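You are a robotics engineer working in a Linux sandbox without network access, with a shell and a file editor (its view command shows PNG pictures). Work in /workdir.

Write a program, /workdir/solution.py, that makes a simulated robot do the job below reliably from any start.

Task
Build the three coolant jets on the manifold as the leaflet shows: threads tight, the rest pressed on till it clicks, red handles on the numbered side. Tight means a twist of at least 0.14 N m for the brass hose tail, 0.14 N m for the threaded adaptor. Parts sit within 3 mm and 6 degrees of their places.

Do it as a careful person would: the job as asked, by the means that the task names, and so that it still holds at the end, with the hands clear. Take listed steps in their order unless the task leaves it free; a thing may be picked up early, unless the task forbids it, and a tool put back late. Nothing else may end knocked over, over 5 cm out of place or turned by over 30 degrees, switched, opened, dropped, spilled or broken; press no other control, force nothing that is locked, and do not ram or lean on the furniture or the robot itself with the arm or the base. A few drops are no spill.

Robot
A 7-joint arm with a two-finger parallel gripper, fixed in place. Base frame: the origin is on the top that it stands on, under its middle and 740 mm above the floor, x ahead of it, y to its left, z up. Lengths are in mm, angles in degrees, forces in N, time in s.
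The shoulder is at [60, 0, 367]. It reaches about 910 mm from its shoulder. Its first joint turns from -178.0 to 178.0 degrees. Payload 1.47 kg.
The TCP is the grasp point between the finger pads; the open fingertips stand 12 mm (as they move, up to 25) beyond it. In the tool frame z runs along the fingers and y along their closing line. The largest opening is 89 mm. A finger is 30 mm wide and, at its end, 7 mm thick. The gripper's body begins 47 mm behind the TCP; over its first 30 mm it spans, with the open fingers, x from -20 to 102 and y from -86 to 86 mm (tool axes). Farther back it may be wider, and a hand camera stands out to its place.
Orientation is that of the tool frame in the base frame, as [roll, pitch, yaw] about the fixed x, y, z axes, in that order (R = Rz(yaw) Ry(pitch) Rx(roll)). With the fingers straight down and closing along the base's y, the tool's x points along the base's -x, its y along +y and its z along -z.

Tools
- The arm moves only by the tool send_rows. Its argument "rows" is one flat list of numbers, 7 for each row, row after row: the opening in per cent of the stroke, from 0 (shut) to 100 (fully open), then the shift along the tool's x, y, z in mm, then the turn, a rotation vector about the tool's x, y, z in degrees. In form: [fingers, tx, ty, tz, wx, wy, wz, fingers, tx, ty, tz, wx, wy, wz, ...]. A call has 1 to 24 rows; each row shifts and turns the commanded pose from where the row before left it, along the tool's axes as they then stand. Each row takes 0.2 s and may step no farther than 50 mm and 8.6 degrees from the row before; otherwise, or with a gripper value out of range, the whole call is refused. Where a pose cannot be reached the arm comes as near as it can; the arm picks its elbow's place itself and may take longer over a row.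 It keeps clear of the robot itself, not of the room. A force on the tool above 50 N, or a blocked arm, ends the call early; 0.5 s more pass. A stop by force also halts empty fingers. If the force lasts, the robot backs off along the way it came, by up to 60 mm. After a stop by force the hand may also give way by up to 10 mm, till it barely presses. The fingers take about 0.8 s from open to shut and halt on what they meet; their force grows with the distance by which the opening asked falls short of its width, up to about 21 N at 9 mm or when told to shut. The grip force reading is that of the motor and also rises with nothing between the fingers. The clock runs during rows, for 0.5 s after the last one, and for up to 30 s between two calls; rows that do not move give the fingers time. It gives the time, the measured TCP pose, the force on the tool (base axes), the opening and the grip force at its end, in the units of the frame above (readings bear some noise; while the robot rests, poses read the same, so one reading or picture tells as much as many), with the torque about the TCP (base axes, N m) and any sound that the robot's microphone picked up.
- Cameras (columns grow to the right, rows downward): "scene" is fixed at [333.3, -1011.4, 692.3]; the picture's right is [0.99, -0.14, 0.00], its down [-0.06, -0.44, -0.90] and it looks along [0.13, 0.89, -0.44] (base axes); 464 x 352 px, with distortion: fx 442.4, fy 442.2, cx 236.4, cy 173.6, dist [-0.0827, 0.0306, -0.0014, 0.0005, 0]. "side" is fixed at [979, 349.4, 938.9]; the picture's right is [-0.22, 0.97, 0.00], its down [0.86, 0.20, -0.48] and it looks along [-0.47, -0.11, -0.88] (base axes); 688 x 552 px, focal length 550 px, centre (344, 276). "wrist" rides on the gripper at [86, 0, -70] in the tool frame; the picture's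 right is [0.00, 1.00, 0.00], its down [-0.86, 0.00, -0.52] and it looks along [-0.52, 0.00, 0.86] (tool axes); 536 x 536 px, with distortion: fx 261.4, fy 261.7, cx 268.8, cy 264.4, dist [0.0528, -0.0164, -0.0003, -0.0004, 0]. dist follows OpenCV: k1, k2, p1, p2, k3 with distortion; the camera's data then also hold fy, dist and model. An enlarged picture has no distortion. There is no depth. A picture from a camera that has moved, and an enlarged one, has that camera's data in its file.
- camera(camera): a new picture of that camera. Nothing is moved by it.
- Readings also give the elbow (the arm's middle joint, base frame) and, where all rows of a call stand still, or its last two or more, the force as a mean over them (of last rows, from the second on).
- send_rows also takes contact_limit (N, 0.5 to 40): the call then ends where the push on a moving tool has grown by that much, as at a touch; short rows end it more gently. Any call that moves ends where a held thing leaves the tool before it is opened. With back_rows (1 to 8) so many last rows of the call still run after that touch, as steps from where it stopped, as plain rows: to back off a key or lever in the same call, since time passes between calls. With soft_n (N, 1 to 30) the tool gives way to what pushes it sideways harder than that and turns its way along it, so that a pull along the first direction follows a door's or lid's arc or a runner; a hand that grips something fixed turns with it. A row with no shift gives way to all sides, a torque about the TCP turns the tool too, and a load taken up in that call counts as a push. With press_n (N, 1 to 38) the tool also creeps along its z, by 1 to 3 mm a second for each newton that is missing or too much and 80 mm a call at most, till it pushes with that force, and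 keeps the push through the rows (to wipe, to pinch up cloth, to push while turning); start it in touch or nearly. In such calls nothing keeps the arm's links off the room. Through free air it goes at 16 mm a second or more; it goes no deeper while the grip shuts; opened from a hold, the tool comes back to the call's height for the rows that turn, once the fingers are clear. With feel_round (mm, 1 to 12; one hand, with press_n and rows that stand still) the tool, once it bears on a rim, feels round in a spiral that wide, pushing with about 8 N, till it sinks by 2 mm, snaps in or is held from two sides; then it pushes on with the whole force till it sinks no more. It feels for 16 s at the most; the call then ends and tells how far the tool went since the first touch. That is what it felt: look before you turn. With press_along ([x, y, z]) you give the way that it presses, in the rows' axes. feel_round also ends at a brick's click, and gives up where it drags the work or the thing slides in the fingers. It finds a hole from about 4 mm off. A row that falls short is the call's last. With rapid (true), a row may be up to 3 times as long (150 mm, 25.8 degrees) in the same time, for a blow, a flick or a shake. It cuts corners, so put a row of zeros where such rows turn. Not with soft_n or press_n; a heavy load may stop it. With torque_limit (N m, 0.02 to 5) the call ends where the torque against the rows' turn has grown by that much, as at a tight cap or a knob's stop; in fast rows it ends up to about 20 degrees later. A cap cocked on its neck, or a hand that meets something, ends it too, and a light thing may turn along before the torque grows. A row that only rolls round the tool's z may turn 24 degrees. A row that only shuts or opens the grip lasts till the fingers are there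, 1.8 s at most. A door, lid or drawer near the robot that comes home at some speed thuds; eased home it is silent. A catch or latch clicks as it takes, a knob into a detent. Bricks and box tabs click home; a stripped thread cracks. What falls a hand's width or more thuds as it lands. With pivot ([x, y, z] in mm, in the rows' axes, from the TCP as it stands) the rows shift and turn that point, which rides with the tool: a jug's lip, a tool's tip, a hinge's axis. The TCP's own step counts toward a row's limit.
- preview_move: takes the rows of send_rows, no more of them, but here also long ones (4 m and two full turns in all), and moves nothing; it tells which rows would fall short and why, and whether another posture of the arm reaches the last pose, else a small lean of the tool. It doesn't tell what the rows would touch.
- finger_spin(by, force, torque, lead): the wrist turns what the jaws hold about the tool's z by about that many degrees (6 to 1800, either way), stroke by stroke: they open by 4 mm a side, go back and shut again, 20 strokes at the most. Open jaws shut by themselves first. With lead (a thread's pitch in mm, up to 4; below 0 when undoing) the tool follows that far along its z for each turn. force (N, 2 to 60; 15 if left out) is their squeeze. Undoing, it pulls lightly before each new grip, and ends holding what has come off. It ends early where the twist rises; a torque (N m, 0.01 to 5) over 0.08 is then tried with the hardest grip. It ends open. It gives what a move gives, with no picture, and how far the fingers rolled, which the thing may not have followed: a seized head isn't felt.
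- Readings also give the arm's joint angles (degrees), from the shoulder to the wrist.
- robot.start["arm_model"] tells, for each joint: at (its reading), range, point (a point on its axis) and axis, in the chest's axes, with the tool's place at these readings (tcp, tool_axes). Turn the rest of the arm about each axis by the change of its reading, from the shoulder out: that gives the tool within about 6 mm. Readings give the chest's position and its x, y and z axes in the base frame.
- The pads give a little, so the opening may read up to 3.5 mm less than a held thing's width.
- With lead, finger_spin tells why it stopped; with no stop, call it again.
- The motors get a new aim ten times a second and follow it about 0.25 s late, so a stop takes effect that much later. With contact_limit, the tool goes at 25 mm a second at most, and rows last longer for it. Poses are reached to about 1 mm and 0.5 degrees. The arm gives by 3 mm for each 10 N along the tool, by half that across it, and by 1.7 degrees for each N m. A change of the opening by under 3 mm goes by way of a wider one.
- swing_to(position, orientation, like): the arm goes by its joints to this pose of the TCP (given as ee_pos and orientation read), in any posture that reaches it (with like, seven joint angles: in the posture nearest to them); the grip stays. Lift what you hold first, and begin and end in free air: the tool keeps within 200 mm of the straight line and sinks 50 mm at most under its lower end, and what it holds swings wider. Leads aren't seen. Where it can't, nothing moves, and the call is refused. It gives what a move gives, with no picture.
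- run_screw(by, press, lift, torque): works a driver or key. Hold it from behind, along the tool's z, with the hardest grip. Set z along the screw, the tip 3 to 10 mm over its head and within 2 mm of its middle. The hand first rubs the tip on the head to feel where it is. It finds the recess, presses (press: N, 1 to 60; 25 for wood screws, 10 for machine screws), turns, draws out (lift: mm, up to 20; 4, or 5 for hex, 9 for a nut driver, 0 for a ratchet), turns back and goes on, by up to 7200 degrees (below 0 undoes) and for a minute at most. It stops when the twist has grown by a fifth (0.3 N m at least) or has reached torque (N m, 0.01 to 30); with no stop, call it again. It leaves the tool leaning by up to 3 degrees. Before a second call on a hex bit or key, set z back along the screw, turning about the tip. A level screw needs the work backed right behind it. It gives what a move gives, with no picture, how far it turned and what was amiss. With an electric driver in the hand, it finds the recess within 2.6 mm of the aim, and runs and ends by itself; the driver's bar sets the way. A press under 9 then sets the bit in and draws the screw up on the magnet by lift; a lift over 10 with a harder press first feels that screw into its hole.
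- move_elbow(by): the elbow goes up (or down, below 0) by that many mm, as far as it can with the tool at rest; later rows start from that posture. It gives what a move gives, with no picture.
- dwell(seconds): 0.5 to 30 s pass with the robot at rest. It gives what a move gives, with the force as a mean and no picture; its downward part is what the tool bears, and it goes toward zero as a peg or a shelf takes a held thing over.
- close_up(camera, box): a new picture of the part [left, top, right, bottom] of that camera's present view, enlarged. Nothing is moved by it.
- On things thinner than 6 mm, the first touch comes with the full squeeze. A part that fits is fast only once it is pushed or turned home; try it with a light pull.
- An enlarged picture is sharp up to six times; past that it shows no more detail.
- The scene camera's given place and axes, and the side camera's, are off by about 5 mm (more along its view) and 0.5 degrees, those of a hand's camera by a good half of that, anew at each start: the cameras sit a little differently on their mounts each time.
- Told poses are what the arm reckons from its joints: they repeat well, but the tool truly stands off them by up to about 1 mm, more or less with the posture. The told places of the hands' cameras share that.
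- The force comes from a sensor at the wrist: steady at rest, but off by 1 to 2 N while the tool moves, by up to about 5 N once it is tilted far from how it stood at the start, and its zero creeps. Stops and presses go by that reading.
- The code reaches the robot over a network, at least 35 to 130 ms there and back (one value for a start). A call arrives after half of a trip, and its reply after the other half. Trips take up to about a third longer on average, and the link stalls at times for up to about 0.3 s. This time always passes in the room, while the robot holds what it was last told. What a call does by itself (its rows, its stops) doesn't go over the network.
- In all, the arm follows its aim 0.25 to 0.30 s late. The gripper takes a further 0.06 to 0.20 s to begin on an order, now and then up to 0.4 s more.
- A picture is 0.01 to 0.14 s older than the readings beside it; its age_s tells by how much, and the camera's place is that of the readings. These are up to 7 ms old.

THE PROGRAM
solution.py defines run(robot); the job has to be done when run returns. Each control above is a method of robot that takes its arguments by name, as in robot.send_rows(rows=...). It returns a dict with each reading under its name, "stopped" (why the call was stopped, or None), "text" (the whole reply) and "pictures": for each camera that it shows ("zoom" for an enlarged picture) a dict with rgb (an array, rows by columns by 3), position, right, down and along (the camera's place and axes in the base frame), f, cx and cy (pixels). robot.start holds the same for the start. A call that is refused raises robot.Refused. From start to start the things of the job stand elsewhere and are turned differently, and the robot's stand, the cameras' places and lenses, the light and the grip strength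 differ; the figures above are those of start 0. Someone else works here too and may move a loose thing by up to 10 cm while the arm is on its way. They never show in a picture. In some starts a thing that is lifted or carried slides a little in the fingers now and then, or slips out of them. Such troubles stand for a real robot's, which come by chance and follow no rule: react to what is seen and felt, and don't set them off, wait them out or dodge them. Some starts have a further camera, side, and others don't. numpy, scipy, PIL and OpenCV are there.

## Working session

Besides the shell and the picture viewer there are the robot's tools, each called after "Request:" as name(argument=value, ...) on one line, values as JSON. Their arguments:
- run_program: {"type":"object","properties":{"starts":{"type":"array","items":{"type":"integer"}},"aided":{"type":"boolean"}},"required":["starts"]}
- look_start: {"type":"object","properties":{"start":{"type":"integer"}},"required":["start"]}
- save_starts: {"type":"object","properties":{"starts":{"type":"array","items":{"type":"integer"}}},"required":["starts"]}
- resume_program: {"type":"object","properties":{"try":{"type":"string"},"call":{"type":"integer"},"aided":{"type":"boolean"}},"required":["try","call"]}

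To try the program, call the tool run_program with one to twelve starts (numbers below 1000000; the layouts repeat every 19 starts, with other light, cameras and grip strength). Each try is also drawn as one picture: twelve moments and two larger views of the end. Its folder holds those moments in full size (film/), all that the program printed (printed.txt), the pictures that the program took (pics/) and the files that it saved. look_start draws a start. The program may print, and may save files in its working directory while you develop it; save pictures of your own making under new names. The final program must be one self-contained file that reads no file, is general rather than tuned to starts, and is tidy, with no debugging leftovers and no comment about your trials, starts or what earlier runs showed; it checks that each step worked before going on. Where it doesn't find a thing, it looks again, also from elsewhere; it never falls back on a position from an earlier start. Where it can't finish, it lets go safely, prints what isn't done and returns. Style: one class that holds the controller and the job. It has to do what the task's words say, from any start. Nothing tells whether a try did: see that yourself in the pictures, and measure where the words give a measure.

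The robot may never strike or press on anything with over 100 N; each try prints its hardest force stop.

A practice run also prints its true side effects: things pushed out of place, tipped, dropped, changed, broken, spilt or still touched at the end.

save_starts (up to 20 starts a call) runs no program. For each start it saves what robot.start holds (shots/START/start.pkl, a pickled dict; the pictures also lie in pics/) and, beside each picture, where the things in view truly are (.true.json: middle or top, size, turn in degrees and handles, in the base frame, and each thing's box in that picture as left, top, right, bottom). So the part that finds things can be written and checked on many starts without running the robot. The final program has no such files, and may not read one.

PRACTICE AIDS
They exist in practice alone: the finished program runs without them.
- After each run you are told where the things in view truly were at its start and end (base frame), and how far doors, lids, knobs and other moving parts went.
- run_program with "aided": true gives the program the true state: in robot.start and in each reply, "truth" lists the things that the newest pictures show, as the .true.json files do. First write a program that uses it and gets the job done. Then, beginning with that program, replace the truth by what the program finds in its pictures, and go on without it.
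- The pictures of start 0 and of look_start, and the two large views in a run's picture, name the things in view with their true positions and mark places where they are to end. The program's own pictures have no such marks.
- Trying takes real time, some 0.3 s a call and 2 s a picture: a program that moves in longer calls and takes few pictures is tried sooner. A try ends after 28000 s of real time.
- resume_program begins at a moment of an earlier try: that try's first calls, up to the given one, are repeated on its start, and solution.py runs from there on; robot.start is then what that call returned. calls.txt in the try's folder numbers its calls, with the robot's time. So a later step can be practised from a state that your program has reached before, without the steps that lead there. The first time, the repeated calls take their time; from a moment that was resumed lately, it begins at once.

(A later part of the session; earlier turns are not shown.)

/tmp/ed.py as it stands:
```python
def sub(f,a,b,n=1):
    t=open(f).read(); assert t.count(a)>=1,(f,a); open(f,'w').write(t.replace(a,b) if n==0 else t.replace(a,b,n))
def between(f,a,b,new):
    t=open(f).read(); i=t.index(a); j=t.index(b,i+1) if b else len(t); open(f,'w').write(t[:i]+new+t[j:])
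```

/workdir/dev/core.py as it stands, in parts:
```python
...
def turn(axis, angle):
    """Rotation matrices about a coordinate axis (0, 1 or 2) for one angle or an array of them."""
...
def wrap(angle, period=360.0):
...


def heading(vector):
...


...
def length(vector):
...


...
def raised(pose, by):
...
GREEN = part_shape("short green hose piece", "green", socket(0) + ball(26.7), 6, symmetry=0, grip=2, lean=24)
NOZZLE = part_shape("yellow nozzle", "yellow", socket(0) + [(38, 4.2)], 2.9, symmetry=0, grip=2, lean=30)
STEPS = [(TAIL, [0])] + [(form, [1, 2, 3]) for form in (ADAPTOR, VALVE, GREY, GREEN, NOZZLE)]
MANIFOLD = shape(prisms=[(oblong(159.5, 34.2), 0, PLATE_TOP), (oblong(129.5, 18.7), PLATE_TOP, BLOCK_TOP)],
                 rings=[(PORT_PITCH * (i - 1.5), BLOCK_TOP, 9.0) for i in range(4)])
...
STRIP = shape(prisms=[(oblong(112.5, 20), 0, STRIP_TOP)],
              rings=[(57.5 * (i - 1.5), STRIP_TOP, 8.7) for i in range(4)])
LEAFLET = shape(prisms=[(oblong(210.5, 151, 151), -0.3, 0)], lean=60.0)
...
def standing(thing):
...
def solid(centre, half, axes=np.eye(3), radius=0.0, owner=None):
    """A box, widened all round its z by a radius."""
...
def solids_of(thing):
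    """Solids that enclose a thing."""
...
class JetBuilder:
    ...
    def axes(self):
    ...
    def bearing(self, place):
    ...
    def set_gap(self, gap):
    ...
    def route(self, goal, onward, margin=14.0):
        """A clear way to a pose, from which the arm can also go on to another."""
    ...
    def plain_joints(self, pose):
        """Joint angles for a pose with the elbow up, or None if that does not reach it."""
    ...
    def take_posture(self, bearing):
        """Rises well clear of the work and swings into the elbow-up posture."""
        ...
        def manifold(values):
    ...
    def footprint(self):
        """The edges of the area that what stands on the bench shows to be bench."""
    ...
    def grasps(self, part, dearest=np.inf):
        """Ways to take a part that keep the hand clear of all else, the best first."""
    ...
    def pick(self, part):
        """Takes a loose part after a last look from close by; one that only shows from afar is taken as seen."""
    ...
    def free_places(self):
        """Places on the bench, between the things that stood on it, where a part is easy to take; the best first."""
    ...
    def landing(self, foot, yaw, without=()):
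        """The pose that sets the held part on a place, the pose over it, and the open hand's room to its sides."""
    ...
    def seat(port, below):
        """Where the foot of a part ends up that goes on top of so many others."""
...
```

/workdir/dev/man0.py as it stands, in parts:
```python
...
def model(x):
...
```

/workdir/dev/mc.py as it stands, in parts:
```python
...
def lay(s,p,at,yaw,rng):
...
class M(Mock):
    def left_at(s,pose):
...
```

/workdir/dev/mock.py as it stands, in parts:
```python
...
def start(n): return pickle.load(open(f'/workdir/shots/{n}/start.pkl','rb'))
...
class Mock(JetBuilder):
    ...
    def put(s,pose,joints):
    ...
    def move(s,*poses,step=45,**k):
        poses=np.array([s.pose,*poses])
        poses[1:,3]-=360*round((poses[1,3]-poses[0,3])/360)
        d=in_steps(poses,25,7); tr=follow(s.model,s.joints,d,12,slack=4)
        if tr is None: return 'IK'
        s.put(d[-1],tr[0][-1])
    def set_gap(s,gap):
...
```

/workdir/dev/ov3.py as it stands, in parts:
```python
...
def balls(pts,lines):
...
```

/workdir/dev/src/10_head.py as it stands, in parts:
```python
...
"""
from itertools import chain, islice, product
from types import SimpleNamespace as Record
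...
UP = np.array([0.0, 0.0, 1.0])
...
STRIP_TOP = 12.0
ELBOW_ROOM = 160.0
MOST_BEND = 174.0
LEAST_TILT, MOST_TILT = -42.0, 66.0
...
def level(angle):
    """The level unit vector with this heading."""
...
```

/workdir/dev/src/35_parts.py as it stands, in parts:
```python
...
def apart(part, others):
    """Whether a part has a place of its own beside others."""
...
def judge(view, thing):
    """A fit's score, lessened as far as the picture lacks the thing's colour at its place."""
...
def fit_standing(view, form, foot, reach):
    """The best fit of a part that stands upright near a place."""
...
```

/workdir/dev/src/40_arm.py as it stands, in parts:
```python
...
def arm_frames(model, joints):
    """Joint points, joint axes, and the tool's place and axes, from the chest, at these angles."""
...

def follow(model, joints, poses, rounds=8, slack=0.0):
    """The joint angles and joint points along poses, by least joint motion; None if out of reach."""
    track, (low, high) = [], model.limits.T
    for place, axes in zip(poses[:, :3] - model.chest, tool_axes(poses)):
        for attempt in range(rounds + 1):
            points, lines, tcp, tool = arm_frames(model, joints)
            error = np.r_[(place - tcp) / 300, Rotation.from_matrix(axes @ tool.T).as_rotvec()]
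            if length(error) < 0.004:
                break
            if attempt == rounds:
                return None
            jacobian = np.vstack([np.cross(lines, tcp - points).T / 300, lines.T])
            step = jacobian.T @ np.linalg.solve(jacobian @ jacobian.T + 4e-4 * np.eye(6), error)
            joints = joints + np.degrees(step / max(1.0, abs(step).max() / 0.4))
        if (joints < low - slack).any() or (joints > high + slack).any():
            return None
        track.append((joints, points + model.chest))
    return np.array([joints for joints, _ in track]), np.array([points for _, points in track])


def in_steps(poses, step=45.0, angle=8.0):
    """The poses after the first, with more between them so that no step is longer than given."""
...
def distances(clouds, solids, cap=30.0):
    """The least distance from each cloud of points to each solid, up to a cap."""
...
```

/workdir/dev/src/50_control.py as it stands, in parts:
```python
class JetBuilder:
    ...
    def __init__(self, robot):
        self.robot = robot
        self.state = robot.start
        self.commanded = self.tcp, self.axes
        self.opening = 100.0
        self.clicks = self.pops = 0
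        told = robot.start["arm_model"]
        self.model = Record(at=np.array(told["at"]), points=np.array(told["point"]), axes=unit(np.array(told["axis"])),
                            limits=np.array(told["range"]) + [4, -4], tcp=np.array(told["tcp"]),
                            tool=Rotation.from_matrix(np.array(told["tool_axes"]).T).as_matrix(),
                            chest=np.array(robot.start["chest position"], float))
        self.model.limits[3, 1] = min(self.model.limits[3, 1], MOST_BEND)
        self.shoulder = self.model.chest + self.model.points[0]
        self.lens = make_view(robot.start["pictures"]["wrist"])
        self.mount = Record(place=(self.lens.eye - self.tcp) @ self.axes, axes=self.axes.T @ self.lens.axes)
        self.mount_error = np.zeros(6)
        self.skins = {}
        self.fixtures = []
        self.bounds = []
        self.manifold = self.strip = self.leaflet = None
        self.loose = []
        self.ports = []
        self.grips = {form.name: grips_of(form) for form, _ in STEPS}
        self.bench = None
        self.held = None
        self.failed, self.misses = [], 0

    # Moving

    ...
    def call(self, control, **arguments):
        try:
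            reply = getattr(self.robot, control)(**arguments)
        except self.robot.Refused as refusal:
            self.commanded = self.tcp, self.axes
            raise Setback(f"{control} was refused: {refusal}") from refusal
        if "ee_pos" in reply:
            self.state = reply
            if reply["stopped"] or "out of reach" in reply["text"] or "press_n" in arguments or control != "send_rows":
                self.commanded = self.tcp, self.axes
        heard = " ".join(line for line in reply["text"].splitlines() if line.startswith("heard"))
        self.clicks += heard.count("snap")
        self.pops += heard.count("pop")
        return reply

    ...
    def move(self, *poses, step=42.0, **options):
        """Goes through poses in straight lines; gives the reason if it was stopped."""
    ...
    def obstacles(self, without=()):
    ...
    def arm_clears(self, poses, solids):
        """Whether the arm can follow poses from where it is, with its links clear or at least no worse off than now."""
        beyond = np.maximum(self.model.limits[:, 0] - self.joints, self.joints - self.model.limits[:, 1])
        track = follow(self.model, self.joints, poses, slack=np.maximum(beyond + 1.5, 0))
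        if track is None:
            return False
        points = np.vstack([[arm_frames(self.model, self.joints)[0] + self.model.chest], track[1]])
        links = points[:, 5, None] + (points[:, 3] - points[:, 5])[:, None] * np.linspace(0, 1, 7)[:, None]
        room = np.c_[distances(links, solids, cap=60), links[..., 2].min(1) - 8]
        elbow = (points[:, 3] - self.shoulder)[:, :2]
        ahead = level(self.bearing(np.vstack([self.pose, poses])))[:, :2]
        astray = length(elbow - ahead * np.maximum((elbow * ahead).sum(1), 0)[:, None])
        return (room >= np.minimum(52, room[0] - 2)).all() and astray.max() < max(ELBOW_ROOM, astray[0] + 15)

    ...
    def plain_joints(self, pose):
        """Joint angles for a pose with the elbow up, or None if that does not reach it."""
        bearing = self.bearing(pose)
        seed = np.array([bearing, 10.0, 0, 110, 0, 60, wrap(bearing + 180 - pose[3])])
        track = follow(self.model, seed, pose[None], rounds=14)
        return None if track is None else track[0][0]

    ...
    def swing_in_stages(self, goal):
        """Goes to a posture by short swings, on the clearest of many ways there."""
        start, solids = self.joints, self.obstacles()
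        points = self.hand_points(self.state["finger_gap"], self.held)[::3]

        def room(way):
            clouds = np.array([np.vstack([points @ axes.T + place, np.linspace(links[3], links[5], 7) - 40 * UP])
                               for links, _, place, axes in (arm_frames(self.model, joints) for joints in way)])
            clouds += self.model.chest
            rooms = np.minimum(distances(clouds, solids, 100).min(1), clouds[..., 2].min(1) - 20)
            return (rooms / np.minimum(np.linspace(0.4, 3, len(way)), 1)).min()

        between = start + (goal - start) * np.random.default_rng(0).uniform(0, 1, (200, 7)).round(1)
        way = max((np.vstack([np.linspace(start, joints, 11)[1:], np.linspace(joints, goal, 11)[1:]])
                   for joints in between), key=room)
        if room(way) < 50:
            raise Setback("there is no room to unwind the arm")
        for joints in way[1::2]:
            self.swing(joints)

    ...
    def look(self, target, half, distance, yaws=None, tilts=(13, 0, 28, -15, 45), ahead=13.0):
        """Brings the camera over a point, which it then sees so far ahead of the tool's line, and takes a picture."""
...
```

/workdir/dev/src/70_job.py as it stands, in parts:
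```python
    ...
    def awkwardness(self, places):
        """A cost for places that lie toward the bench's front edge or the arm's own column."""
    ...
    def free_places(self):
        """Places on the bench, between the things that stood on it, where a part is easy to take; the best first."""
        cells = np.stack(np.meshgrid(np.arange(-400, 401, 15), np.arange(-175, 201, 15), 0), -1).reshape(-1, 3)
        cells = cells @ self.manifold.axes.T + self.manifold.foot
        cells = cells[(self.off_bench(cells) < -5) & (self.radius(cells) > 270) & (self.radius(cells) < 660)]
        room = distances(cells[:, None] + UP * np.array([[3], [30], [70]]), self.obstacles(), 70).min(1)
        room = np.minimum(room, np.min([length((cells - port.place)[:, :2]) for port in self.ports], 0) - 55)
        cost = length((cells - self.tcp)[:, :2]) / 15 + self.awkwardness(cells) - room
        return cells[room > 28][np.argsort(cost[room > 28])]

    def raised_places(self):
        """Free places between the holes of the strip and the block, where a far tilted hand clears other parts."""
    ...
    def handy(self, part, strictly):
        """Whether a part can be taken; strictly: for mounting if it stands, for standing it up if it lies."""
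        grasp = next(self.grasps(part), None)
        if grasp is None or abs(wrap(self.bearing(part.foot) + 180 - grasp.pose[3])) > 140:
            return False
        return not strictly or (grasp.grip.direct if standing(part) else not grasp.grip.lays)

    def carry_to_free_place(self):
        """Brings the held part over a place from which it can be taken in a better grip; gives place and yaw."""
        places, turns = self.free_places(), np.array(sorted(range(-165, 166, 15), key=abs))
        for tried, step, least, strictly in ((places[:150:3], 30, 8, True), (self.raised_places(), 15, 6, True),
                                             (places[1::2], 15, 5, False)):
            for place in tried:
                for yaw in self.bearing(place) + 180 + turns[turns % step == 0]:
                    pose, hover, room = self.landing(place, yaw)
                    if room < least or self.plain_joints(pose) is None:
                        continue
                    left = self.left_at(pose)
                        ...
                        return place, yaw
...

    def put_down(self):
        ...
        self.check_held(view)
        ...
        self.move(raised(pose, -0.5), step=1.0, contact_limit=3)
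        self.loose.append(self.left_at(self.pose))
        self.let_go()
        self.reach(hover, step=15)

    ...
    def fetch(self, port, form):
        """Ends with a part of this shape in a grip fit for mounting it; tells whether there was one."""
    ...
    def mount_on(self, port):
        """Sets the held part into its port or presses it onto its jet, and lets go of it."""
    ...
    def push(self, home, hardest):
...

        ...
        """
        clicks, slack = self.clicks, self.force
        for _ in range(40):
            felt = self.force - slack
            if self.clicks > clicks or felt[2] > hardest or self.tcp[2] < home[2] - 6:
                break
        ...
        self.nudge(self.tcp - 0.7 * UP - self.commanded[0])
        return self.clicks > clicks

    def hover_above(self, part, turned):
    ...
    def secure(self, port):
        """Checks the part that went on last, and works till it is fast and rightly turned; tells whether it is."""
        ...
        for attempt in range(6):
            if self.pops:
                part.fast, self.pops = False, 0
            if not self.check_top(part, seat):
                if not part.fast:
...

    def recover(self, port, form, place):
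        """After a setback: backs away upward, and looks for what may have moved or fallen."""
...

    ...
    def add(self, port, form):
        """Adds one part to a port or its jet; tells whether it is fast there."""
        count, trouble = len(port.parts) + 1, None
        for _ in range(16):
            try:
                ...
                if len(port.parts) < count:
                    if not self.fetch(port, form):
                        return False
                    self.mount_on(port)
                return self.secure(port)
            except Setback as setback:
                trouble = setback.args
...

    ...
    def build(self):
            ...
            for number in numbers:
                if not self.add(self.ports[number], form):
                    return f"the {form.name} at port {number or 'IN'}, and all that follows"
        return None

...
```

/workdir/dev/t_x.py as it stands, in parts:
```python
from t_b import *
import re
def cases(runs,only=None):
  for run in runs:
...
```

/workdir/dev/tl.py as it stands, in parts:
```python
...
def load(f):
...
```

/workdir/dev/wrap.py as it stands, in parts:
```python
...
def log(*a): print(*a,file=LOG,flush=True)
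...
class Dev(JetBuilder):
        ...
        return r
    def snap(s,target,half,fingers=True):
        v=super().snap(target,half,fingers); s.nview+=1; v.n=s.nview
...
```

View /workdir/m1.png

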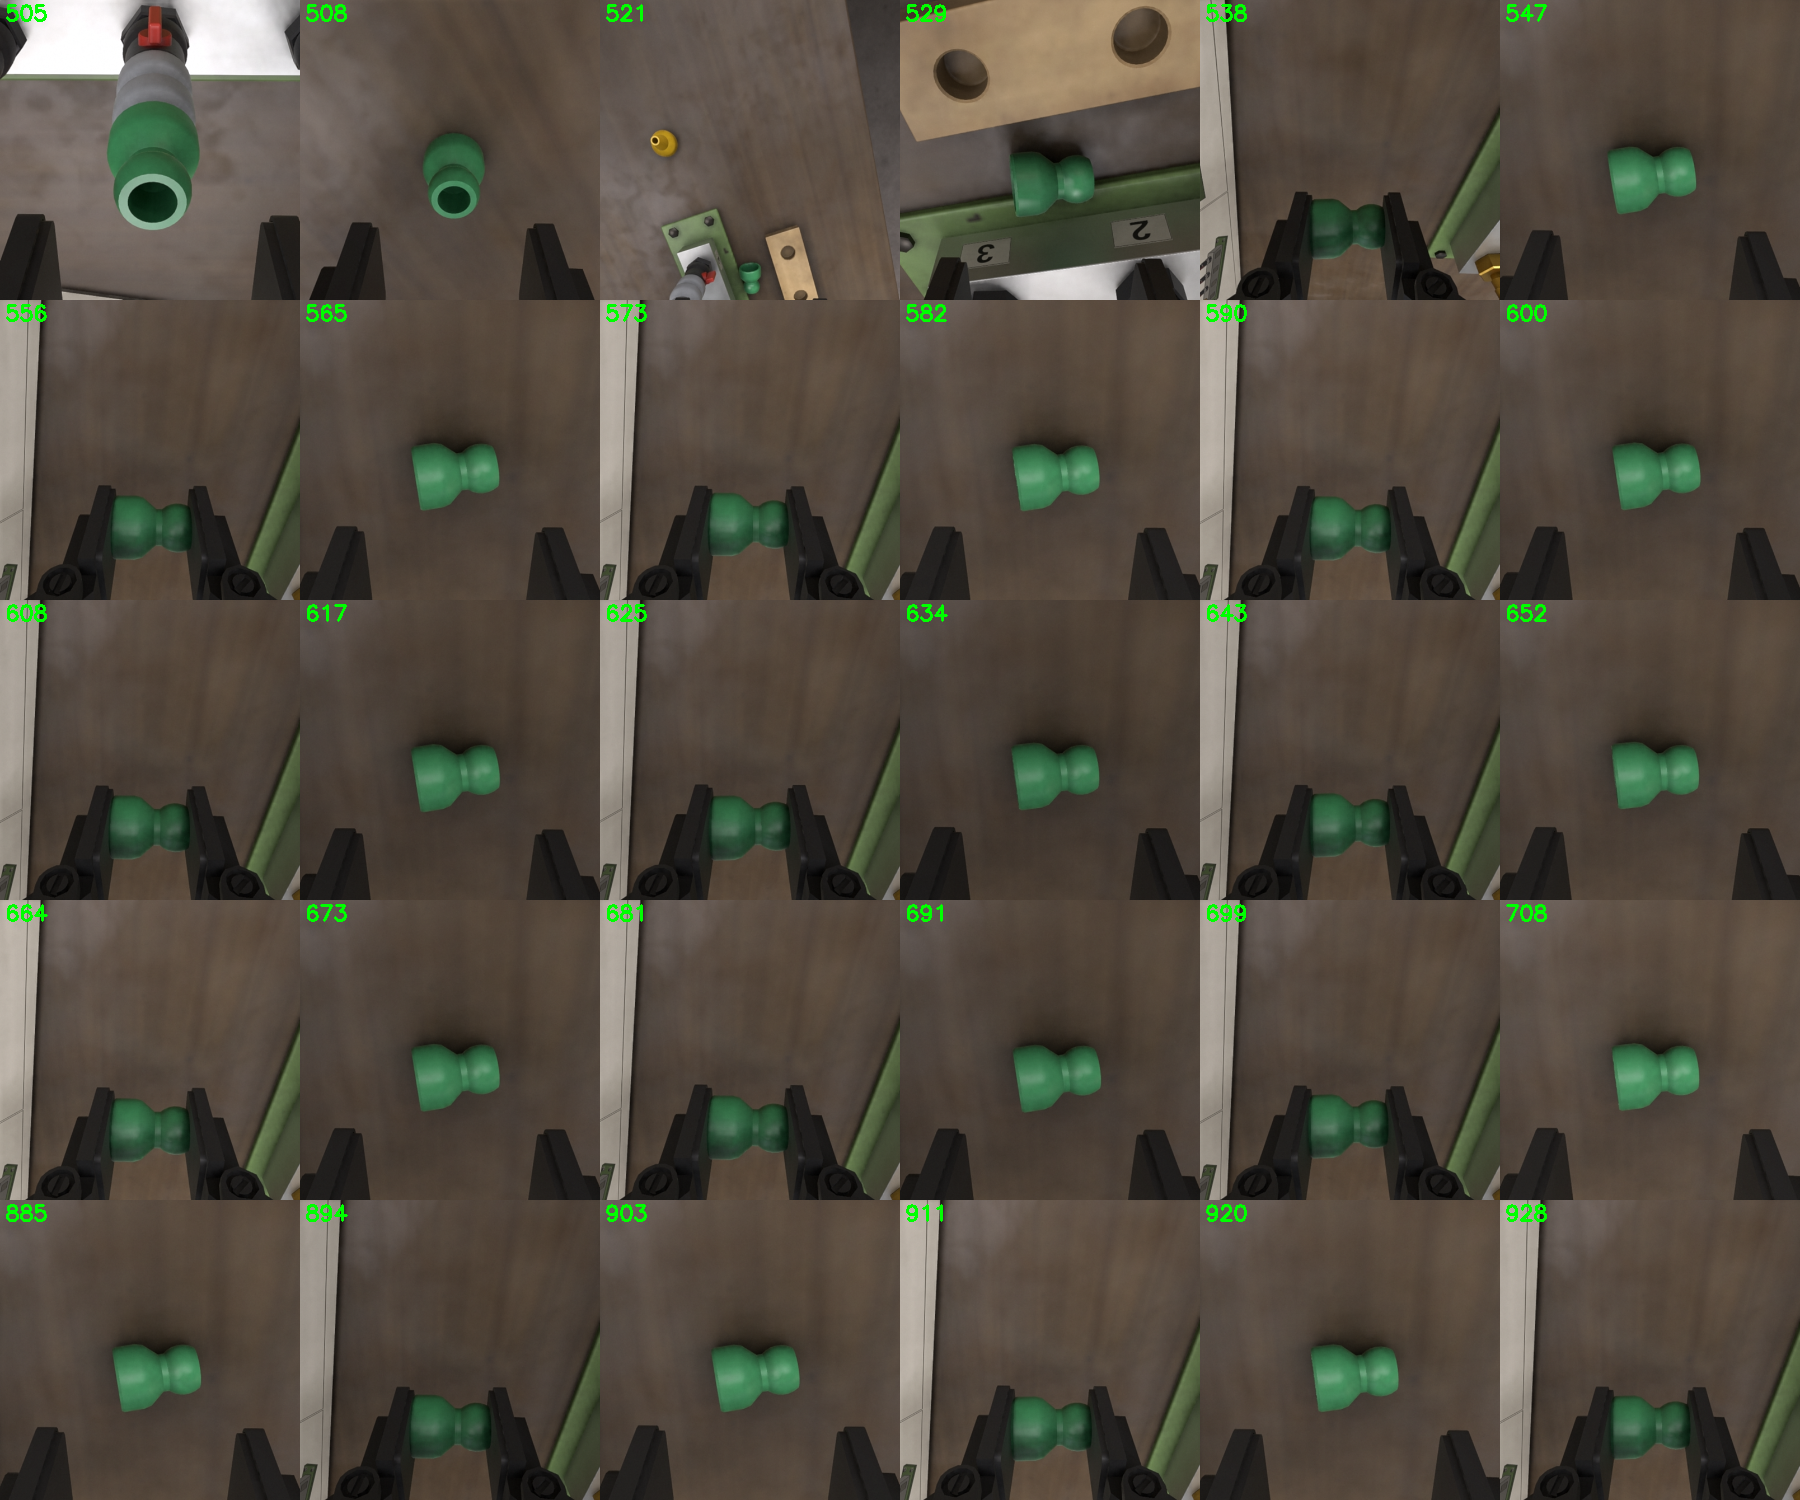

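```bash
cd /workdir/dev && cat > t300.py <<'E'
from mc import *
s=M(15); s.rng=np.random.default_rng(0); s.notes=[]; s.spots=[]
steps=[(f,i) for f,ks in STEPS for i in ks]
for f,i in steps[:12]:
    port=s.ports[i]; p=min((q for q in s.loose if q.form is f),key=lambda q:length(q.foot-port.place)); s.loose=[q for q in s.loose if q is not p]
    port.parts.append(Record(form=f,foot=s.seat(port,len(port.parts)),axes=s.manifold.axes))
p=[q for q in s.loose if q.form is GREEN][0]
print(s.manifold.foot,heading(s.manifold.axes[:,0]))
for yaw in (90,-90):
    lay(s,p,np.array([435,25,0.]),yaw,s.rng)
    s.take_posture(0)
    for g in islice(s.grasps(p),12):
        j=s.plain_joints(g.pose)
        print(yaw,g.grip.tilt,g.grip.lays,g.grip.ends,g.pose,j,s.route(g.way[0],g.pose) is not None)
E
python t300.py
```

```text
[ 445.4 -100.9    0. ] -0.060784862154922424
90 0 True True [435.   25.   26.8 180.    0. ] [  3.8  27.1   0.  145.7   0.    7.2   3.8] True
90 0 True True [431.   25.   26.8 180.    0. ] [  3.8  26.8   0.  146.5   0.    6.7   3.8] True
90 0 True True [439.   25.   26.8 180.    0. ] [  3.7  27.4   0.  144.9   0.    7.6   3.7] True
90 12 True True [434.1  25.   29.4 180.   12. ] [  7.2  28.3  -3.4 153.9  -2.8 -14.1   7.2] True
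90 -12 True True [435.9  25.   29.4 180.  -12. ] [  3.3  29.4   0.3 135.6   1.4  27.    2.2] True
90 -90 True False [435.   24.8  28.6  90.    9.6] [ 14.2  27.4  -9.4 143.6 -27.1  11.5 122.5] True
90 -90 True False [435.   25.   29.6  90.    9.6] [ 14.2  27.2  -9.3 143.7 -27.1  11.7 122.5] True
90 -90 True False [435.   25.2  30.6  90.    9.6] [ 14.1  27.   -9.2 143.7 -27.   11.9 122.5] True
90 -90 True False [435.   20.7  28.3  90.    9.6] [ 13.7  27.4  -9.5 143.7 -27.3  11.3 122.1] True
90 -90 True False [435.   20.9  29.3  90.    9.6] [ 13.7  27.2  -9.4 143.8 -27.3  11.5 122.1] True
90 -90 True False [435.   21.1  30.2  90.    9.6] [ 13.6  27.   -9.3 143.8 -27.3  11.6 122.1] True
90 -90 True False [435.   21.2  31.2  90.    9.6] [ 13.5  26.8  -9.2 143.9 -27.3  11.8 122.1] True
-90 0 True True [ 435.    25.    26.8 -180.     0. ] [  3.8  27.1   0.  145.7   0.    7.2   3.8] True
-90 0 True True [ 431.    25.    26.8 -180.     0. ] [  3.8  26.8   0.  146.5   0.    6.7   3.8] True
-90 0 True True [ 439.    25.    26.8 -180.     0. ] [  3.7  27.4   0.  144.9   0.    7.6   3.7] True
-90 12 True True [ 434.1   25.    29.4 -180.    12. ] [  7.2  28.3  -3.4 153.9  -2.8 -14.1   7.2] True
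-90 -12 True True [ 435.9   25.    29.4 -180.   -12. ] [  3.3  29.4   0.3 135.6   1.4  27.    2.2] True
-90 -90 True False [435.   25.2  28.6 -90.    9.6] [  -7.7   27.4   10.8  144.4   29.3    9.5 -117.1] True
-90 -90 True False [435.   25.   29.6 -90.    9.6] [  -7.6   27.2   10.7  144.4   29.3    9.7 -117.1] True
-90 -90 True False [435.   24.8  30.6 -90.    9.6] [  -7.5   26.9   10.6  144.5   29.3    9.9 -117. ] True
-90 -90 True False [435.   29.3  28.3 -90.    9.6] [  -7.2   27.5   10.9  144.4   29.4    9.3 -116.6] True
-90 -90 True False [435.   29.1  29.3 -90.    9.6] [  -7.1   27.2   10.8  144.4   29.4    9.5 -116.6] True
-90 -90 True False [435.   28.9  30.2 -90.    9.6] [  -7.    27.    10.7  144.5   29.4    9.7 -116.5] True
-90 -90 True False [435.   28.8  31.2 -90.    9.6] [  -6.9   26.8   10.6  144.6   29.4    9.9 -116.5] True
```

```bash
cd /workdir/dev && cat > t300.py <<'E'
from mc import *
s=M(15); s.rng=np.random.default_rng(0); s.notes=[]; s.spots=[]
steps=[(f,i) for f,ks in STEPS for i in ks]
for f,i in steps[:12]:
    port=s.ports[i]; p=min((q for q in s.loose if q.form is f),key=lambda q:length(q.foot-port.place)); s.loose=[q for q in s.loose if q is not p]
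    port.parts.append(Record(form=f,foot=s.seat(port,len(port.parts)),axes=s.manifold.axes))
p=[q for q in s.loose if q.form is GREEN][0]
print([(q.form.name,q.foot) for q in s.loose])
lay(s,p,np.array([435,25,0.]),90,s.rng)
s.take_posture(0)
s.pick(p); print(s.held.foot,s.held.axes,s.held.width,s.held.tilt)
places=s.free_places(); print(len(places))
turns=np.arange(-150,151,30)
for place in places[:150:3]:
    out=''
    for yaw in s.bearing(place)+180+turns:
        pose,hover,room=s.landing(place,yaw)
        if room<8: out+='r'; continue
        if s.plain_joints(pose) is None: out+='j'; continue
        left=s.left_at(pose); g=next(s.grasps(left),None)
        out+='n' if g is None else 'l' if g.grip.lays else 'y' if abs(wrap(s.bearing(left.foot) + 180 - g.pose[3]))>140 else '#'
    print(place,out)
E
time python t300.py
```

```text
[('short green hose piece', array([ 685., -241.,    0.])), ('yellow nozzle', array([ 834., -248.,    0.])), ('yellow nozzle', array([ 686., -105.,    0.])), ('yellow nozzle', array([819.,  50.,   0.]))]
[ 0.  15.8 12.6] [[ 0.  -1.  -0. ]
 [ 0.2  0.  -1. ]
 [ 1.   0.   0.2]] 32.0 0.0
294
[435.5  24.1   0. ] ####ll#yly#
[405.5  24.1   0. ] ##r#ll#yly#
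[495.5  24.    0. ] lyr##l#yly#
[525.5  24.    0. ] #yr##l#y#yl
[570.5  23.9   0. ] #####l#y#y#
[600.5  23.9   0. ] #####l#y#yl
[450.5   9.    0. ] #rrr###ylyl
[435.5   9.1   0. ] lrrr###yly#
[645.5  -6.2   0. ] #########y#
[660.5   8.8   0. ] #######y#y#
[660.4 -21.2   0. ] #########l#
[675.5  23.8   0. ] #####l#y#y#
[675.5  -6.2   0. ] #########y#
[420.5  39.1   0. ] #y##lllrry#
[690.5   8.8   0. ] #######y#y#
[405.5  39.1   0. ] #y##lllrry#
[705.5  23.8   0. ] #######y#y#
[495.5   9.    0. ] lyrr###ylyl
[480.5   9.    0. ] l#r####ylyl
[390.5   9.1   0. ] l#r####yly#
[585.5   8.9   0. ] #r#####y#yl
[510.5  39.    0. ] #y##lllrry#
[540.5  38.9   0. ] ####lllrry#
[555.5   8.9   0. ] ##r####y#yl
[645.4 -21.2   0. ] r########l#
[375.5  39.1   0. ] ####lllrry#
[600.5  38.9   0. ] ####lllrry#
[450.5  -6.    0. ] lrrr###ylyl
[360.5   9.1   0. ] l##r###yly#
[600.5  -6.1   0. ] #r#####y#yl
[ 630.2 -201.1    0. ] #######ll#r
[705.4 -36.2   0. ] #########y#
[510.5  -6.    0. ] lrrr###y#yl
[630.4 -21.1   0. ] rr######lyl
[420.5  -5.9   0. ] l#rr###yly#
[ 645.3 -186.2    0. ] #######ll##
[405.5  -5.9   0. ] l#rr###yly#
[525.5  -6.    0. ] lrrr###y#yl
[480.5  -6.    0. ] lrrr###ylyl
[585.5  -6.1   0. ] #rr####y#yl
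[ 630.2 -216.1    0. ] #######ll##
[645.4 -36.2   0. ] r#######ll#
[705.5  53.8   0. ] ######lylr#
[525.5  54.    0. ] #y##rrlrrrr
[540.5  -6.1   0. ] #rr####y#yl
[ 645.3 -171.2    0. ] #######llyr
[330.5  39.2   0. ] ####lllrry#
[ 675.3 -171.2    0. ] #######yl##
[ 630.3 -186.1    0. ] #######ll#r
[585.5  53.9   0. ] ####rrlrrrr
real	0m28.996s
user	0m28.865s
sys	0m0.287s
```

```bash
cd /workdir/dev && cat > /tmp/e1.py <<'E'
import sys; sys.path.insert(0,'/tmp')
from ed import *
H,A,C,J,M='src/10_head.py','src/40_arm.py','src/50_control.py','src/70_job.py','src/65_map.py'
sub(H,"ELBOW_ROOM = 160.0\n","ARM_RADIUS = 42.0\nARM_ROOM = 14.0\nELBOW_ROOM = 160.0\n")
sub(H,"from itertools import","import re\nfrom itertools import")
sub(A,'''def follow(model, joints, poses, rounds=8, slack=0.0):
    """The joint angles and joint points along poses,''','''def arm_balls(model, joints):
    """The centres of balls that fill the arm from the elbow on; its brackets stand out along the joints' axes."""
    points, lines, _, _ = arm_frames(model, joints)
    forearm = np.array([(-70, -260, 0), (0, -260, 0), (0, -215, 0), (0, -170, 0), (0, -135, -28), (0, -90, -48),
                        (0, -45, -48), (0, 0, -50), (0, 0, -15), (0, 0, 22)])
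    return np.vstack([points[3], points[3] - 70 * lines[3], points[5] + forearm @ lines[3:6]]) + model.chest


def arm_room(balls, solids):
    """The room between each set of the arm's balls and each solid, and the bench."""
    return np.c_[distances(balls, solids, ARM_RADIUS + 3 * ARM_ROOM), balls[..., 2].min(1) + 4] - ARM_RADIUS


def follow(model, joints, poses, rounds=8, slack=0.0):
    """The joint angles along poses,''')
sub(A,'''        track.append((joints, points + model.chest))
    return np.array([joints for joints, _ in track]), np.array([points for _, points in track])
''','''        track.append(joints)
    return track
''')
between(C,"        points = np.vstack([[arm_frames(self.model, self.joints)[0]","        ahead = level(",
'''        balls = np.array([arm_balls(self.model, joints) for joints in (self.joints, *track)])
        room = arm_room(balls, solids)
        elbow = (balls[:, 0] - self.shoulder)[:, :2]
''')
sub(C,"(room >= np.minimum(52, room[0] - 2)).all()","(room >= np.minimum(ARM_ROOM, room[0] - 2)).all()")
sub(C,"else track[0][0]","else track[0]")
between(C,"        def room(way):","        between = start",
'''        def room(way):
            clouds = np.array([np.vstack([points @ axes.T + place + self.model.chest,
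                                          arm_balls(self.model, joints) - ARM_RADIUS * UP])
                               for joints in way for _, _, place, axes in [arm_frames(self.model, joints)]])
            rooms = np.minimum(distances(clouds, solids, 100).min(1), clouds[..., 2].min(1) - 20)
            return (rooms / np.minimum(np.linspace(0.4, 3, len(way)), 1)).min()

''')
sub(C,"        self.clicks = self.pops = 0\n","        self.sounds = []\n")
sub(C,'''        self.clicks += heard.count("snap")
        self.pops += heard.count("pop")
''','''        self.sounds += re.findall("snap|pop", heard)
''')
sub(C,"        self.failed, self.misses = [], 0\n","        self.failed, self.misses = [], 0\n        self.used_places = []\n")
# places
sub(J,'''self.awkwardness(cells) - room
''','''self.awkwardness(cells) - room
        for place in self.used_places:
            cost += np.maximum(80 - length(cells - place), 0)
''')
between(J,"        grasp = next(self.grasps(part), None)","    def carry_to_free_place",
'''        grasp = next(self.grasps(part), None)
        if grasp is None or abs(wrap(self.bearing(part.foot) + 180 - grasp.pose[3])) > 140:
            return False
        if not strictly:
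            return True
        room = arm_room(arm_balls(self.model, self.plain_joints(grasp.pose))[None], self.obstacles()).min()
        return room > 2 * ARM_ROOM and (grasp.grip.direct if standing(part) else not grasp.grip.lays)

''')
sub(J,"        self.loose.append(self.left_at(self.pose))\n","        self.loose.append(self.left_at(self.pose))\n        self.used_places.append(place)\n")
sub(J,'''        count, trouble = len(port.parts) + 1, None
''','''        count, trouble, self.used_places = len(port.parts) + 1, None, []
''')
# sounds
sub(J,"        clicks, slack = self.clicks, self.force\n","        before, slack = len(self.sounds), self.force\n")
sub(J,"if self.clicks > clicks or felt[2]","if self.sounds[before:] or felt[2]")
sub(J,"        return self.clicks > clicks\n",'        return self.sounds[before:][-1:] == ["snap"]\n')
sub(J,'''            if self.pops:
                part.fast, self.pops = False, 0
''','''            part.fast = part.fast and self.sounds[-1:] != ["pop"]
''')
E
python /tmp/e1.py; grep -n "clicks\|pops\|follow(" src/*.py *.py | grep -v "^core\|^pure"; grep -h "heard" ../runs/0[23]*/log.txt | sed 's/.*heard/heard/' | sed 's/[0-9.]\+/N/g' | sort | uniq -c | sort -rn | head -20
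```

```text
src/40_arm.py:29:def follow(model, joints, poses, rounds=8, slack=0.0):
src/50_control.py:163:        track = follow(self.model, self.joints, poses, slack=np.maximum(beyond + 1.5, 0))
src/50_control.py:229:        track = follow(self.model, seed, pose[None], rounds=14)
src/70_job.py:349:        """Pushes down toward a place till a part clicks; tells whether one did.
mock.py:49:        d=in_steps(poses,25,7); tr=follow(s.model,s.joints,d,12,slack=4)
t_i.py:8:        j=s.plain_joints(p); tr=follow(s.model,j,in_steps(np.array([p,q]),25,7),5)
t_p.py:11:            J=s.plain_joints(pose); ang,pts=follow(s.model,J,pose[None])
t_ped2.py:4:b=s.bearing(pose); seed=np.array([b,10,0,110,0,60,wrap(b+180-pose[3])]); print(seed, follow(s.model,seed,pose[None],14,slack=100)[0])
t_ped2.py:5:w=pose[:3]-290*tool_axes(pose)[:,2]; b=s.bearing(w); seed=np.array([b,10,0,110,0,60,wrap(b+180-pose[3])]); print(w,seed, follow(s.model,seed,pose[None],14,slack=100))
t_q.py:16:                    t=follow(s.model,J,d[k:k+1])
wrap.py:80:    s.clicks=s.pops=0; s.failed=[]; s.misses=0; s.robot=robot; s.state=robot.start; s.skins={}; s.grips={f.name:grips_of(f) for f,_ in STEPS}
    401 heard: snap']
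      5 heard: pop']
      3 heard: thud', 'stopped in row N: the held thing left the tool']
      3 heard: snap
      3 heard: pop
      1 heard: thud, thud, thud', 'stopped in row N: the held thing left the tool']
      1 heard: snap, snap']
```

```bash
cd /workdir/dev && cat > /tmp/e2.py <<'E'
import sys; sys.path.insert(0,'/tmp')
from ed import *
H,A,C,J,M='src/10_head.py','src/40_arm.py','src/50_control.py','src/70_job.py','src/65_map.py'
sub(C,"        self.ports = []\n","        self.ports, self.fallen = [], []\n")
sub(J,'''    def recover(self, port, form, place):''','''    def stands(self, top):
        """Whether the uppermost part of a jet shows in its place, from one side or another."""
        for by in (0, 80, -80):
            yaws = self.bearing(top.foot) + 180 + by + np.array([0, -30, 30])
            view = self.look(top.foot + UP * top.form.height, 60, 200, yaws)
            if view and judge(view, fit_standing(view, top.form, top.foot, 4)) > 0.45:
                return True
        return False

    def intact(self):
        """Whether the jets still stand; they are looked at once a joint has been heard to come apart."""
        if "pop" in self.sounds:
            self.fallen = [number for number, port in enumerate(self.ports)
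                           if len(port.parts) > 1 and not self.stands(port.parts[-1])]
            self.sounds.clear()
        return not self.fallen

    def recover(self, port, form, place):''')
sub(J,'''                    if not self.fetch(port, form):
                        return False
                    self.mount_on(port)
                return self.secure(port)
''','''                    if not (self.fetch(port, form) and self.intact()):
                        return False
                    self.mount_on(port)
                fast = self.secure(port)
                return self.intact() and fast
''')
sub(J,'''                if not self.add(self.ports[number], form):
                    return f"the {form.name} at port {number or 'IN'}, and all that follows"
''','''                added = self.add(self.ports[number], form)
                if self.fallen:
                    return f"the jet at port {self.fallen[0]}, which has come apart, and the steps still to come"
                if not added:
                    return f"the {form.name} at port {number or 'IN'}, and all that follows"
''')
sub('mock.py',"s.put(d[-1],tr[0][-1])","s.put(d[-1],tr[-1])")
sub('wrap.py',"s.clicks=s.pops=0;","s.sounds=[]; s.fallen=[]; s.used_places=[];")
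sub('wrap.py',"    def snap(s,target",'''    def move(s,*poses,**k):
        P=np.array([s.pose,*poses]); P[1:,3]-=360*round((P[1,3]-P[0,3])/360); j0=s.joints
        tr=follow(s.model,j0,in_steps(P,25,10),slack=9)
        r=super().move(*poses,**k)
        B=arm_balls(s.model,s.joints); room=arm_room(B[None],s.obstacles()).min()
        if tr and not r:
            e=length(arm_balls(s.model,tr[-1])-B)
            if e[6:].max()>9 or room<12: log('   arm #%d err wrist %.0f fore %.0f elbow %.0f room %.0f'%(s.ncall,e[-3:].max(),e[6],e[0],room),'z %.0f'%B[:,2].min(),j0.round(),'->',s.joints.round(),'pred',tr[-1].round())
        return r
    def stands(s,top):
        r=super().stands(top); log(' stands',top.form.name,r,'v%d'%s.nview); return r
    def snap(s,target''')
E
python /tmp/e2.py; sh build.sh; sed -n 1,167p src/35_parts.py; cat build.sh
```

```text
# Parts in pictures

def surface(form):
    """Points round a shape, in its own frame: one convex group for each stretch of it."""
    rims = [level(np.arange(0, 360, 22.5)) * radius + UP * z for z, radius in form.profile]
    groups = [np.vstack(pair) for pair in zip(rims, rims[1:])]
    return groups + [np.vstack([np.c_[corners, np.full(len(corners), z)] for z in ends])
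                     for corners, *ends in form.prisms]


def points_of(thing):
    return np.vstack(surface(thing.form)) @ thing.axes.T + thing.foot


def middle_of(thing):
    return thing.foot + thing.axes[:, 2] * thing.form.height / 2


def lean_of(thing):
    return np.degrees(np.arccos(np.clip(thing.axes[2, 2], -1, 1)))


def standing(thing):
    return lean_of(thing) < 18


def core_of(thing):
    return thing.foot + np.outer(np.linspace(0.2, 0.8, 5) * thing.form.height, thing.axes[:, 2])


def apart(part, others):
    """Whether a part has a place of its own beside others."""
    return all(length(middle_of(part) - middle_of(other)) > 20
               and length(core_of(part)[:, None] - core_of(other)).min() > 12 for other in others)


def covered(view, groups):
    """The pixels that convex groups of points cover."""
    mask = np.zeros(view.rgb.shape[:2], np.uint8)
    for points in groups:
        points = points[(points - view.eye) @ view.axes[:, 2] > 15]
        if len(points) > 2:
            cv2.fillConvexPoly(mask, cv2.convexHull(project(view, points).round().astype(np.int32)), 1)
    return mask


def silhouette(view, thing):
    return covered(view, [points @ thing.axes.T + thing.foot for points in surface(thing.form)])


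def overlooks(view, places):
    """Which places lie ahead of a camera, and steeply enough under it to tell how a part sits there."""
    rays = unit(places - view.eye)
    return (rays @ view.axes[:, 2] > 0) & (rays[..., 2] < -0.29)


def wholly_shown(view, thing):
    return overlooks(view, middle_of(thing)) and in_sight(view, project(view, points_of(thing))).mean() > 0.85


def widened(mask, pixels):
    size = 2 * max(1, int(round(abs(pixels)))) + 1
    kernel = cv2.getStructuringElement(cv2.MORPH_ELLIPSE, (size, size))
    return (cv2.dilate if pixels > 0 else cv2.erode)(mask, kernel)


def yellowness(rgb):
    tones = tone(rgb)
    return tones[..., :2].mean(-1) - tones[..., 2]


def redness(rgb):
    tones = tone(rgb)
    return tones[..., 0] - 1.5 * tones[..., 1] + 0.5 * tones[..., 2]


def judge(view, thing):
    """A fit's score, lessened as far as the picture lacks the thing's colour at its place."""
    scale = scale_at(view, thing.foot)
    mask = silhouette(view, thing)
    body = view.rgb[widened(mask, -scale) * view.free > 0]
    around = view.rgb[(widened(mask, 12 * scale) - widened(mask, 3 * scale)) * view.free > 0]
    if len(body) < 20 or len(around) < 20:
        return 0.0
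    yellow, green = np.median(yellowness(body)), np.median(greenness(body))
    light = np.median(tone(body).mean(1)) - np.median(tone(around).mean(1))
    plain = yellow < 0.4 and abs(green) < 0.17
    share = {"yellow": yellow > 0.6, "green": green > 0.22 and yellow < 0.5,
             "grey": plain * (light + 0.68) / 0.3, "black": plain * -light / 0.2}[thing.form.colour]
    return thing.score * float(np.clip(share, 0, 1))


def busy_spots(view, scale, hidden):
    """Pixels round which edges run in all directions, as they do on a small part, the busiest first."""
    busy = 0
    for size in (scale, 1.6 * scale):
        field = gradients(view, 0.6 * size).field * (1 - hidden)[..., None]
        busy = np.maximum(busy, cv2.GaussianBlur(length(field), (0, 0), 6 * size)
                          - length(cv2.GaussianBlur(field, (0, 0), 6 * size)))
    peaks = (busy == cv2.dilate(busy, np.ones((int(10 * scale) * 2 + 1,) * 2))) & (busy > 0.2)
    return np.argwhere(peaks)[np.argsort(-busy[peaks])][:, ::-1].astype(float)


def likely_shapes(view, pixel, scale):
    """The shapes whose colour shows round a pixel."""
    mask = cv2.circle(np.zeros(view.rgb.shape[:2], np.uint8), pixel.astype(int).tolist(), int(13 * scale), 1, -1)
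    patch = view.rgb[mask > 0]
    yellow = yellowness(patch) > 0.75
    green = (greenness(patch) > 0.27) & ~yellow
    shapes = [TAIL, NOZZLE] * bool(yellow.mean() > 0.15) + [GREEN] * bool(green.mean() > 0.15)
    return shapes + [ADAPTOR, VALVE, GREY] * bool((yellow | green).mean() < 0.4)


def turn_handle(view, valve):
    """Turns a valve about its axis till its handle covers the red in the picture; tells how well it does."""
    red = np.clip((redness(view.rgb) - 0.35) * 4, 0, 1) * view.free
    *body, handle = surface(VALVE)
    hull = covered(view, [points @ valve.axes.T + valve.foot for points in body])
    reach = covered(view, [np.vstack([handle @ (valve.axes @ turn(2, by)).T for by in range(0, 360, 30)]) + valve.foot])
    red = red * widened(reach, 2)
    options = []
    for by in range(0, 360, 8):
        axes = valve.axes @ turn(2, by)
        mask = covered(view, [handle @ axes.T + valve.foot]) * view.free
        if (view.eye - middle_of(valve)) @ axes[:, 1] > 0:
            mask = mask * (1 - hull)
        options.append(((red * mask).sum() / (np.maximum(red, mask).sum() + 10), axes))
    overlap, valve.axes = max(options, key=lambda option: option[0])
    return overlap


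def fit_standing(view, form, foot, reach):
    """The best fit of a part that stands upright near a place."""
    yaws = range(0, 60, 15) if threaded(form) else [0]
    fit = seek(view, form, [(foot, turn(2, yaw)) for yaw in yaws], reach, grain=0.7)[0]
    fit = refine(view, form, fit.foot, fit.axes, np.eye(3)[:2], [UP] * threaded(form), reaches=(2, 1))
    if form is VALVE:
        turn_handle(view, fit)
    return refine(view, form, fit.foot, fit.axes, np.eye(3)[:2], [UP] * bool(form.symmetry), reaches=(1.2, 0.7, 0.5))


def fit_lying(view, form, middle, reach):
    """The best fit of a part that lies on its side near a place of the surface under it, or is propped up there."""
    def resting(fit):
        lowest = (np.vstack(surface(form)[:len(form.profile)]) @ fit.axes[2]).min() + fit.foot[2]
        at = middle_of(fit)
        fit.foot = fit.foot + on_plane(view, project(view, at), at[2] - lowest + middle[2]) - at
        return fit

    def lying(at, yaw, lean, roll):
        axes = turn(2, yaw) @ turn(1, lean) @ turn(2, roll)
        return resting(Record(form=form, foot=at - axes[:, 2] * form.height / 2, axes=axes)).foot, axes

    poses = [lying(middle + UP * 12, yaw, LYING_LEAN, 30) for yaw in range(0, 360, 15)]
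    fits = []
    for rough in seek(view, form, poses, reach, spacing=2, grain=0.9, keep=3):
        poses = [lying(middle_of(rough), heading(rough.axes[:, 2]) + by, lean, roll) for by in (-6, 6)
                 for lean in (LYING_LEAN, 78, 60, 115) for roll in (30, 0)[:1 + threaded(form)]]
        fit = seek(view, form, poses, 6, spacing=2, grain=0.7)[0]
        for reaches in ((2.5, 1.5), (1.2, 0.8), (0.7, 0.5)):
            turns = [UP, unit(np.cross(UP, fit.axes[:, 2]))] + [fit.axes[:, 2]] * bool(form.symmetry)
            fit = resting(refine(view, form, fit.foot, fit.axes, np.eye(3)[:2], turns, reaches=reaches))
            if form is VALVE and reaches[0] > 2:
                turn_handle(view, fit)
        fits.append(fit)
    return max(fits, key=lambda fit: fit.score)
cd /workdir; cat dev/src/*.py > dev/core.py; python3 -m py_compile dev/core.py
```

```bash
cd /workdir/dev && (timeout 550 python mock.py 0 1 2 3 4 5 6 7 8 9 > /tmp/m0.txt 2>&1 & timeout 550 python mock.py 10 11 12 13 14 15 16 17 18 > /tmp/m1.txt 2>&1; wait); cat /tmp/m0.txt /tmp/m1.txt | cut -c1-250; ls /tmp/*.txt | head -30
```

```text
0 OK 10s ['adaptor r165 gt-24 t-24 0s', 'adaptor r786 gt24 t24 0s', 't valve r196 gt-24 t-24 2s', 'POSTURE', 'e piece r223 gt-12 t-12 1s', 'e piece r147 gt-24 t-24 2s', 'e piece r735 gt12 t12 0s', ' nozzle r747 gt12 t12 0s']
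1 OK 7s ['POSTURE', 'adaptor r724 gt12 t12 0s', 't valve r202 gt-24 t-24 1s', ' nozzle r731 gt12 t12 0s']
2 OK 4s ['POSTURE', 't valve r192 gt-24 t-24 1s']
3 OK 4s ['t valve r243 gt12 t12 0s', 'POSTURE', ' nozzle r730 gt12 t12 0s', ' nozzle r758 gt12 t12 0s']
4 OK 14s ['se tail r217 gt-12 t-12 0s', 'adaptor r189 gt-12 t-12 0s', 'POSTURE', 'adaptor r175 gt-24 t-24 0s', 't valve r195 gt-24 t-24 8s', 'e piece r205 gt-12 t-12 1s']
5 OK 5s ['se tail r233 gt-12 t-12 0s', 'POSTURE', 't valve r202 gt-12 t-12 0s', 'e piece r733 gt12 t12 0s', 'e piece r815 gt34 t34 1s', ' nozzle r723 gt12 t12 0s']
6 OK 8s ['POSTURE', 'adaptor r211 gt-12 t-12 0s', 't valve r165 gt-24 t-24 2s', 'e piece r213 gt-12 t-12 1s', 'e piece r221 gt-12 t-12 1s', 'e piece r814 gt34 t34 1s', ' nozzle r778 gt24 t24 1s']
7 OK 5s ['se tail r475 gt0 t0 0s', 'POSTURE', 'adaptor r760 gt12 t12 0s', 't valve r194 gt-12 t-12 0s', 'e piece r220 gt-12 t-12 0s', 'e piece r780 gt24 t24 1s', ' nozzle r748 gt12 t12 0s']
8 OK 9s ['se tail r603 gt90 t-7 0s', 'se tail r629 gt70 t-27 0s', 't valve r235 gt12 t12 0s', 'POSTURE', 'e piece r752 gt12 t12 0s', ' nozzle r747 gt12 t12 0s', ' nozzle r796 gt24 t24 1s']
9 OK 4s ['POSTURE', 'e piece r153 gt-24 t-24 1s']
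10 OK 6s ['POSTURE', 'adaptor r728 gt12 t12 0s', 't valve r217 gt-12 t-12 0s', 'e piece r227 gt12 t12 0s', 'e piece r741 gt12 t12 0s', ' nozzle r787 gt24 t24 1s', ' nozzle r783 gt24 t24 1s']
11 OK 10s ['se tail r244 gt-12 t-12 1s', 'adaptor r759 gt12 t12 0s', 'POSTURE', 't valve r142 gt-24 t-24 4s', 'e piece r186 gt-24 t-24 1s', ' nozzle r818 gt34 t34 1s']
12 OK 13s ['POSTURE', 'adaptor r189 gt-24 t-24 0s', 't valve r227 gt12 t12 1s', 't valve r149 gt-24 t-24 3s', 't valve r245 gt12 t12 0s', 'e piece r168 gt-24 t-24 1s', 'e piece r166 gt-24 t-24 2s', 'e piece r765 gt24 t24 1s']
13 OK 8s ['adaptor r226 gt-12 t-12 0s', 'POSTURE', 't valve r771 gt24 t24 1s', 'e piece r223 gt-12 t-12 1s', 'e piece r123 gt-34 t-34 1s', ' nozzle r177 gt-24 t-24 1s', ' nozzle r103 gt-34 t-34 0s']
14 OK 4s ['se tail r243 gt-12 t-12 0s', 't valve r230 gt-12 t-12 0s', 'POSTURE', 't valve r213 gt-12 t-12 0s', 'e piece r735 gt12 t12 0s', ' nozzle r722 gt12 t12 0s']
15 OK 7s ['POSTURE', 'adaptor r484 gt0 t0 0s', 't valve r239 gt12 t12 0s', 'e piece r167 gt-24 t-24 1s', ' nozzle r761 gt24 t24 1s', ' nozzle r813 gt34 t34 1s']
16 OK 6s ['POSTURE', 't valve r222 gt-12 t-12 0s', 'e piece r218 gt-12 t-12 1s', 'e piece r737 gt12 t12 0s', ' nozzle r779 gt24 t24 1s', ' nozzle r759 gt12 t12 1s']
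17 OK 12s ['POSTURE', 't valve r174 gt-24 t-24 1s', 't valve r179 gt-24 t-24 3s', 'e piece r212 gt-12 t-12 1s', 'e piece r156 gt-24 t-24 1s', 'e piece r187 gt-24 t-24 1s', 'e piece r762 gt24 t24 1s', 'e piece r737 gt12 t12 0s']
18 OK 10s ['adaptor r830 gt34 t34 0s', 't valve r182 gt-24 t-24 2s', 'POSTURE', 't valve r206 gt-12 t-12 1s', 'e piece r141 gt-24 t-24 2s', 'e piece r812 gt34 t34 1s']
/tmp/a.txt
/tmp/b.txt
/tmp/m0.txt
/tmp/m1.txt
/tmp/m2.txt
/tmp/mc0.txt
/tmp/mc1.txt
/tmp/mc_5000:5010.txt
/tmp/mc_5010:5020.txt
/tmp/mc_5020:5030.txt
/tmp/mc_5030:5040.txt
/tmp/mc_a.txt
/tmp/mc_b.txt
/tmp/mk_a.txt
/tmp/mk_b.txt
/tmp/mockA.txt
/tmp/mockB.txt
```

```bash
cd /workdir/dev && (nohup python mc.py 3000:3060 > /tmp/mc_a.txt 2>&1 &) ; cd /workdir && cat > solution.py <<'E'
import sys
sys.path.insert(0,'/workdir/dev')
from wrap import *
def run(robot):
    st=pickle.load(open('/workdir/shots/18/start.pkl','rb'))
    r=robot.dwell(seconds=.5); pics=robot.camera(camera='wrist')
    class R:
        Refused=robot.Refused; start={**st,**r,'pictures':pics['pictures']}
        def __getattr__(_,k): return getattr(robot,k)
    s=Dev(R()); foot=np.array([420.5,208.5,0]); ax=turn(2,45)
    s.manifold=Record(form=MANIFOLD,foot=foot,axes=ax); s.strip=Record(form=STRIP,foot=foot-ax[:,1]*98.8,axes=ax)
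    s.leaflet=lf=Record(form=LEAFLET,foot=foot+ax@[10,200,0],axes=ax@turn(0,60))
    s.fixtures=solids_of(s.manifold)+solids_of(s.strip)+[solid(lf.foot+lf.axes@[0,150,-70],(215,156,72),lf.axes)]
    s.bounds=[solid(foot+ax@[0,600,0],(2000,200,2000),ax)]
    s.ports=[Record(place=foot+ax@[x,0,z],parts=[]) for x,z,_ in MANIFOLD.rings]
    for f,i in [(f,i) for f,ks in STEPS for i in ks][:12]:
        port=s.ports[i]; port.parts.append(Record(form=f,foot=s.seat(port,len(port.parts)),axes=ax))
    s.loose=[Record(form=NOZZLE,foot=np.array([x,y,0.]),axes=np.eye(3)) for x,y in ((555,521),(578,360),(637,274))]+[Record(form=GREEN,foot=np.array([500,466,0.]),axes=np.eye(3))]
    s.bench=s.footprint(); s.sounds=['snap','pop']
    s.set_gap(42); s.move(raised(s.pose,180),step=15)
    s.survey=lambda: True; core.STEPS[:]=[(GREEN,[3])]
    s.run()
E
```

```text
(no output)
```

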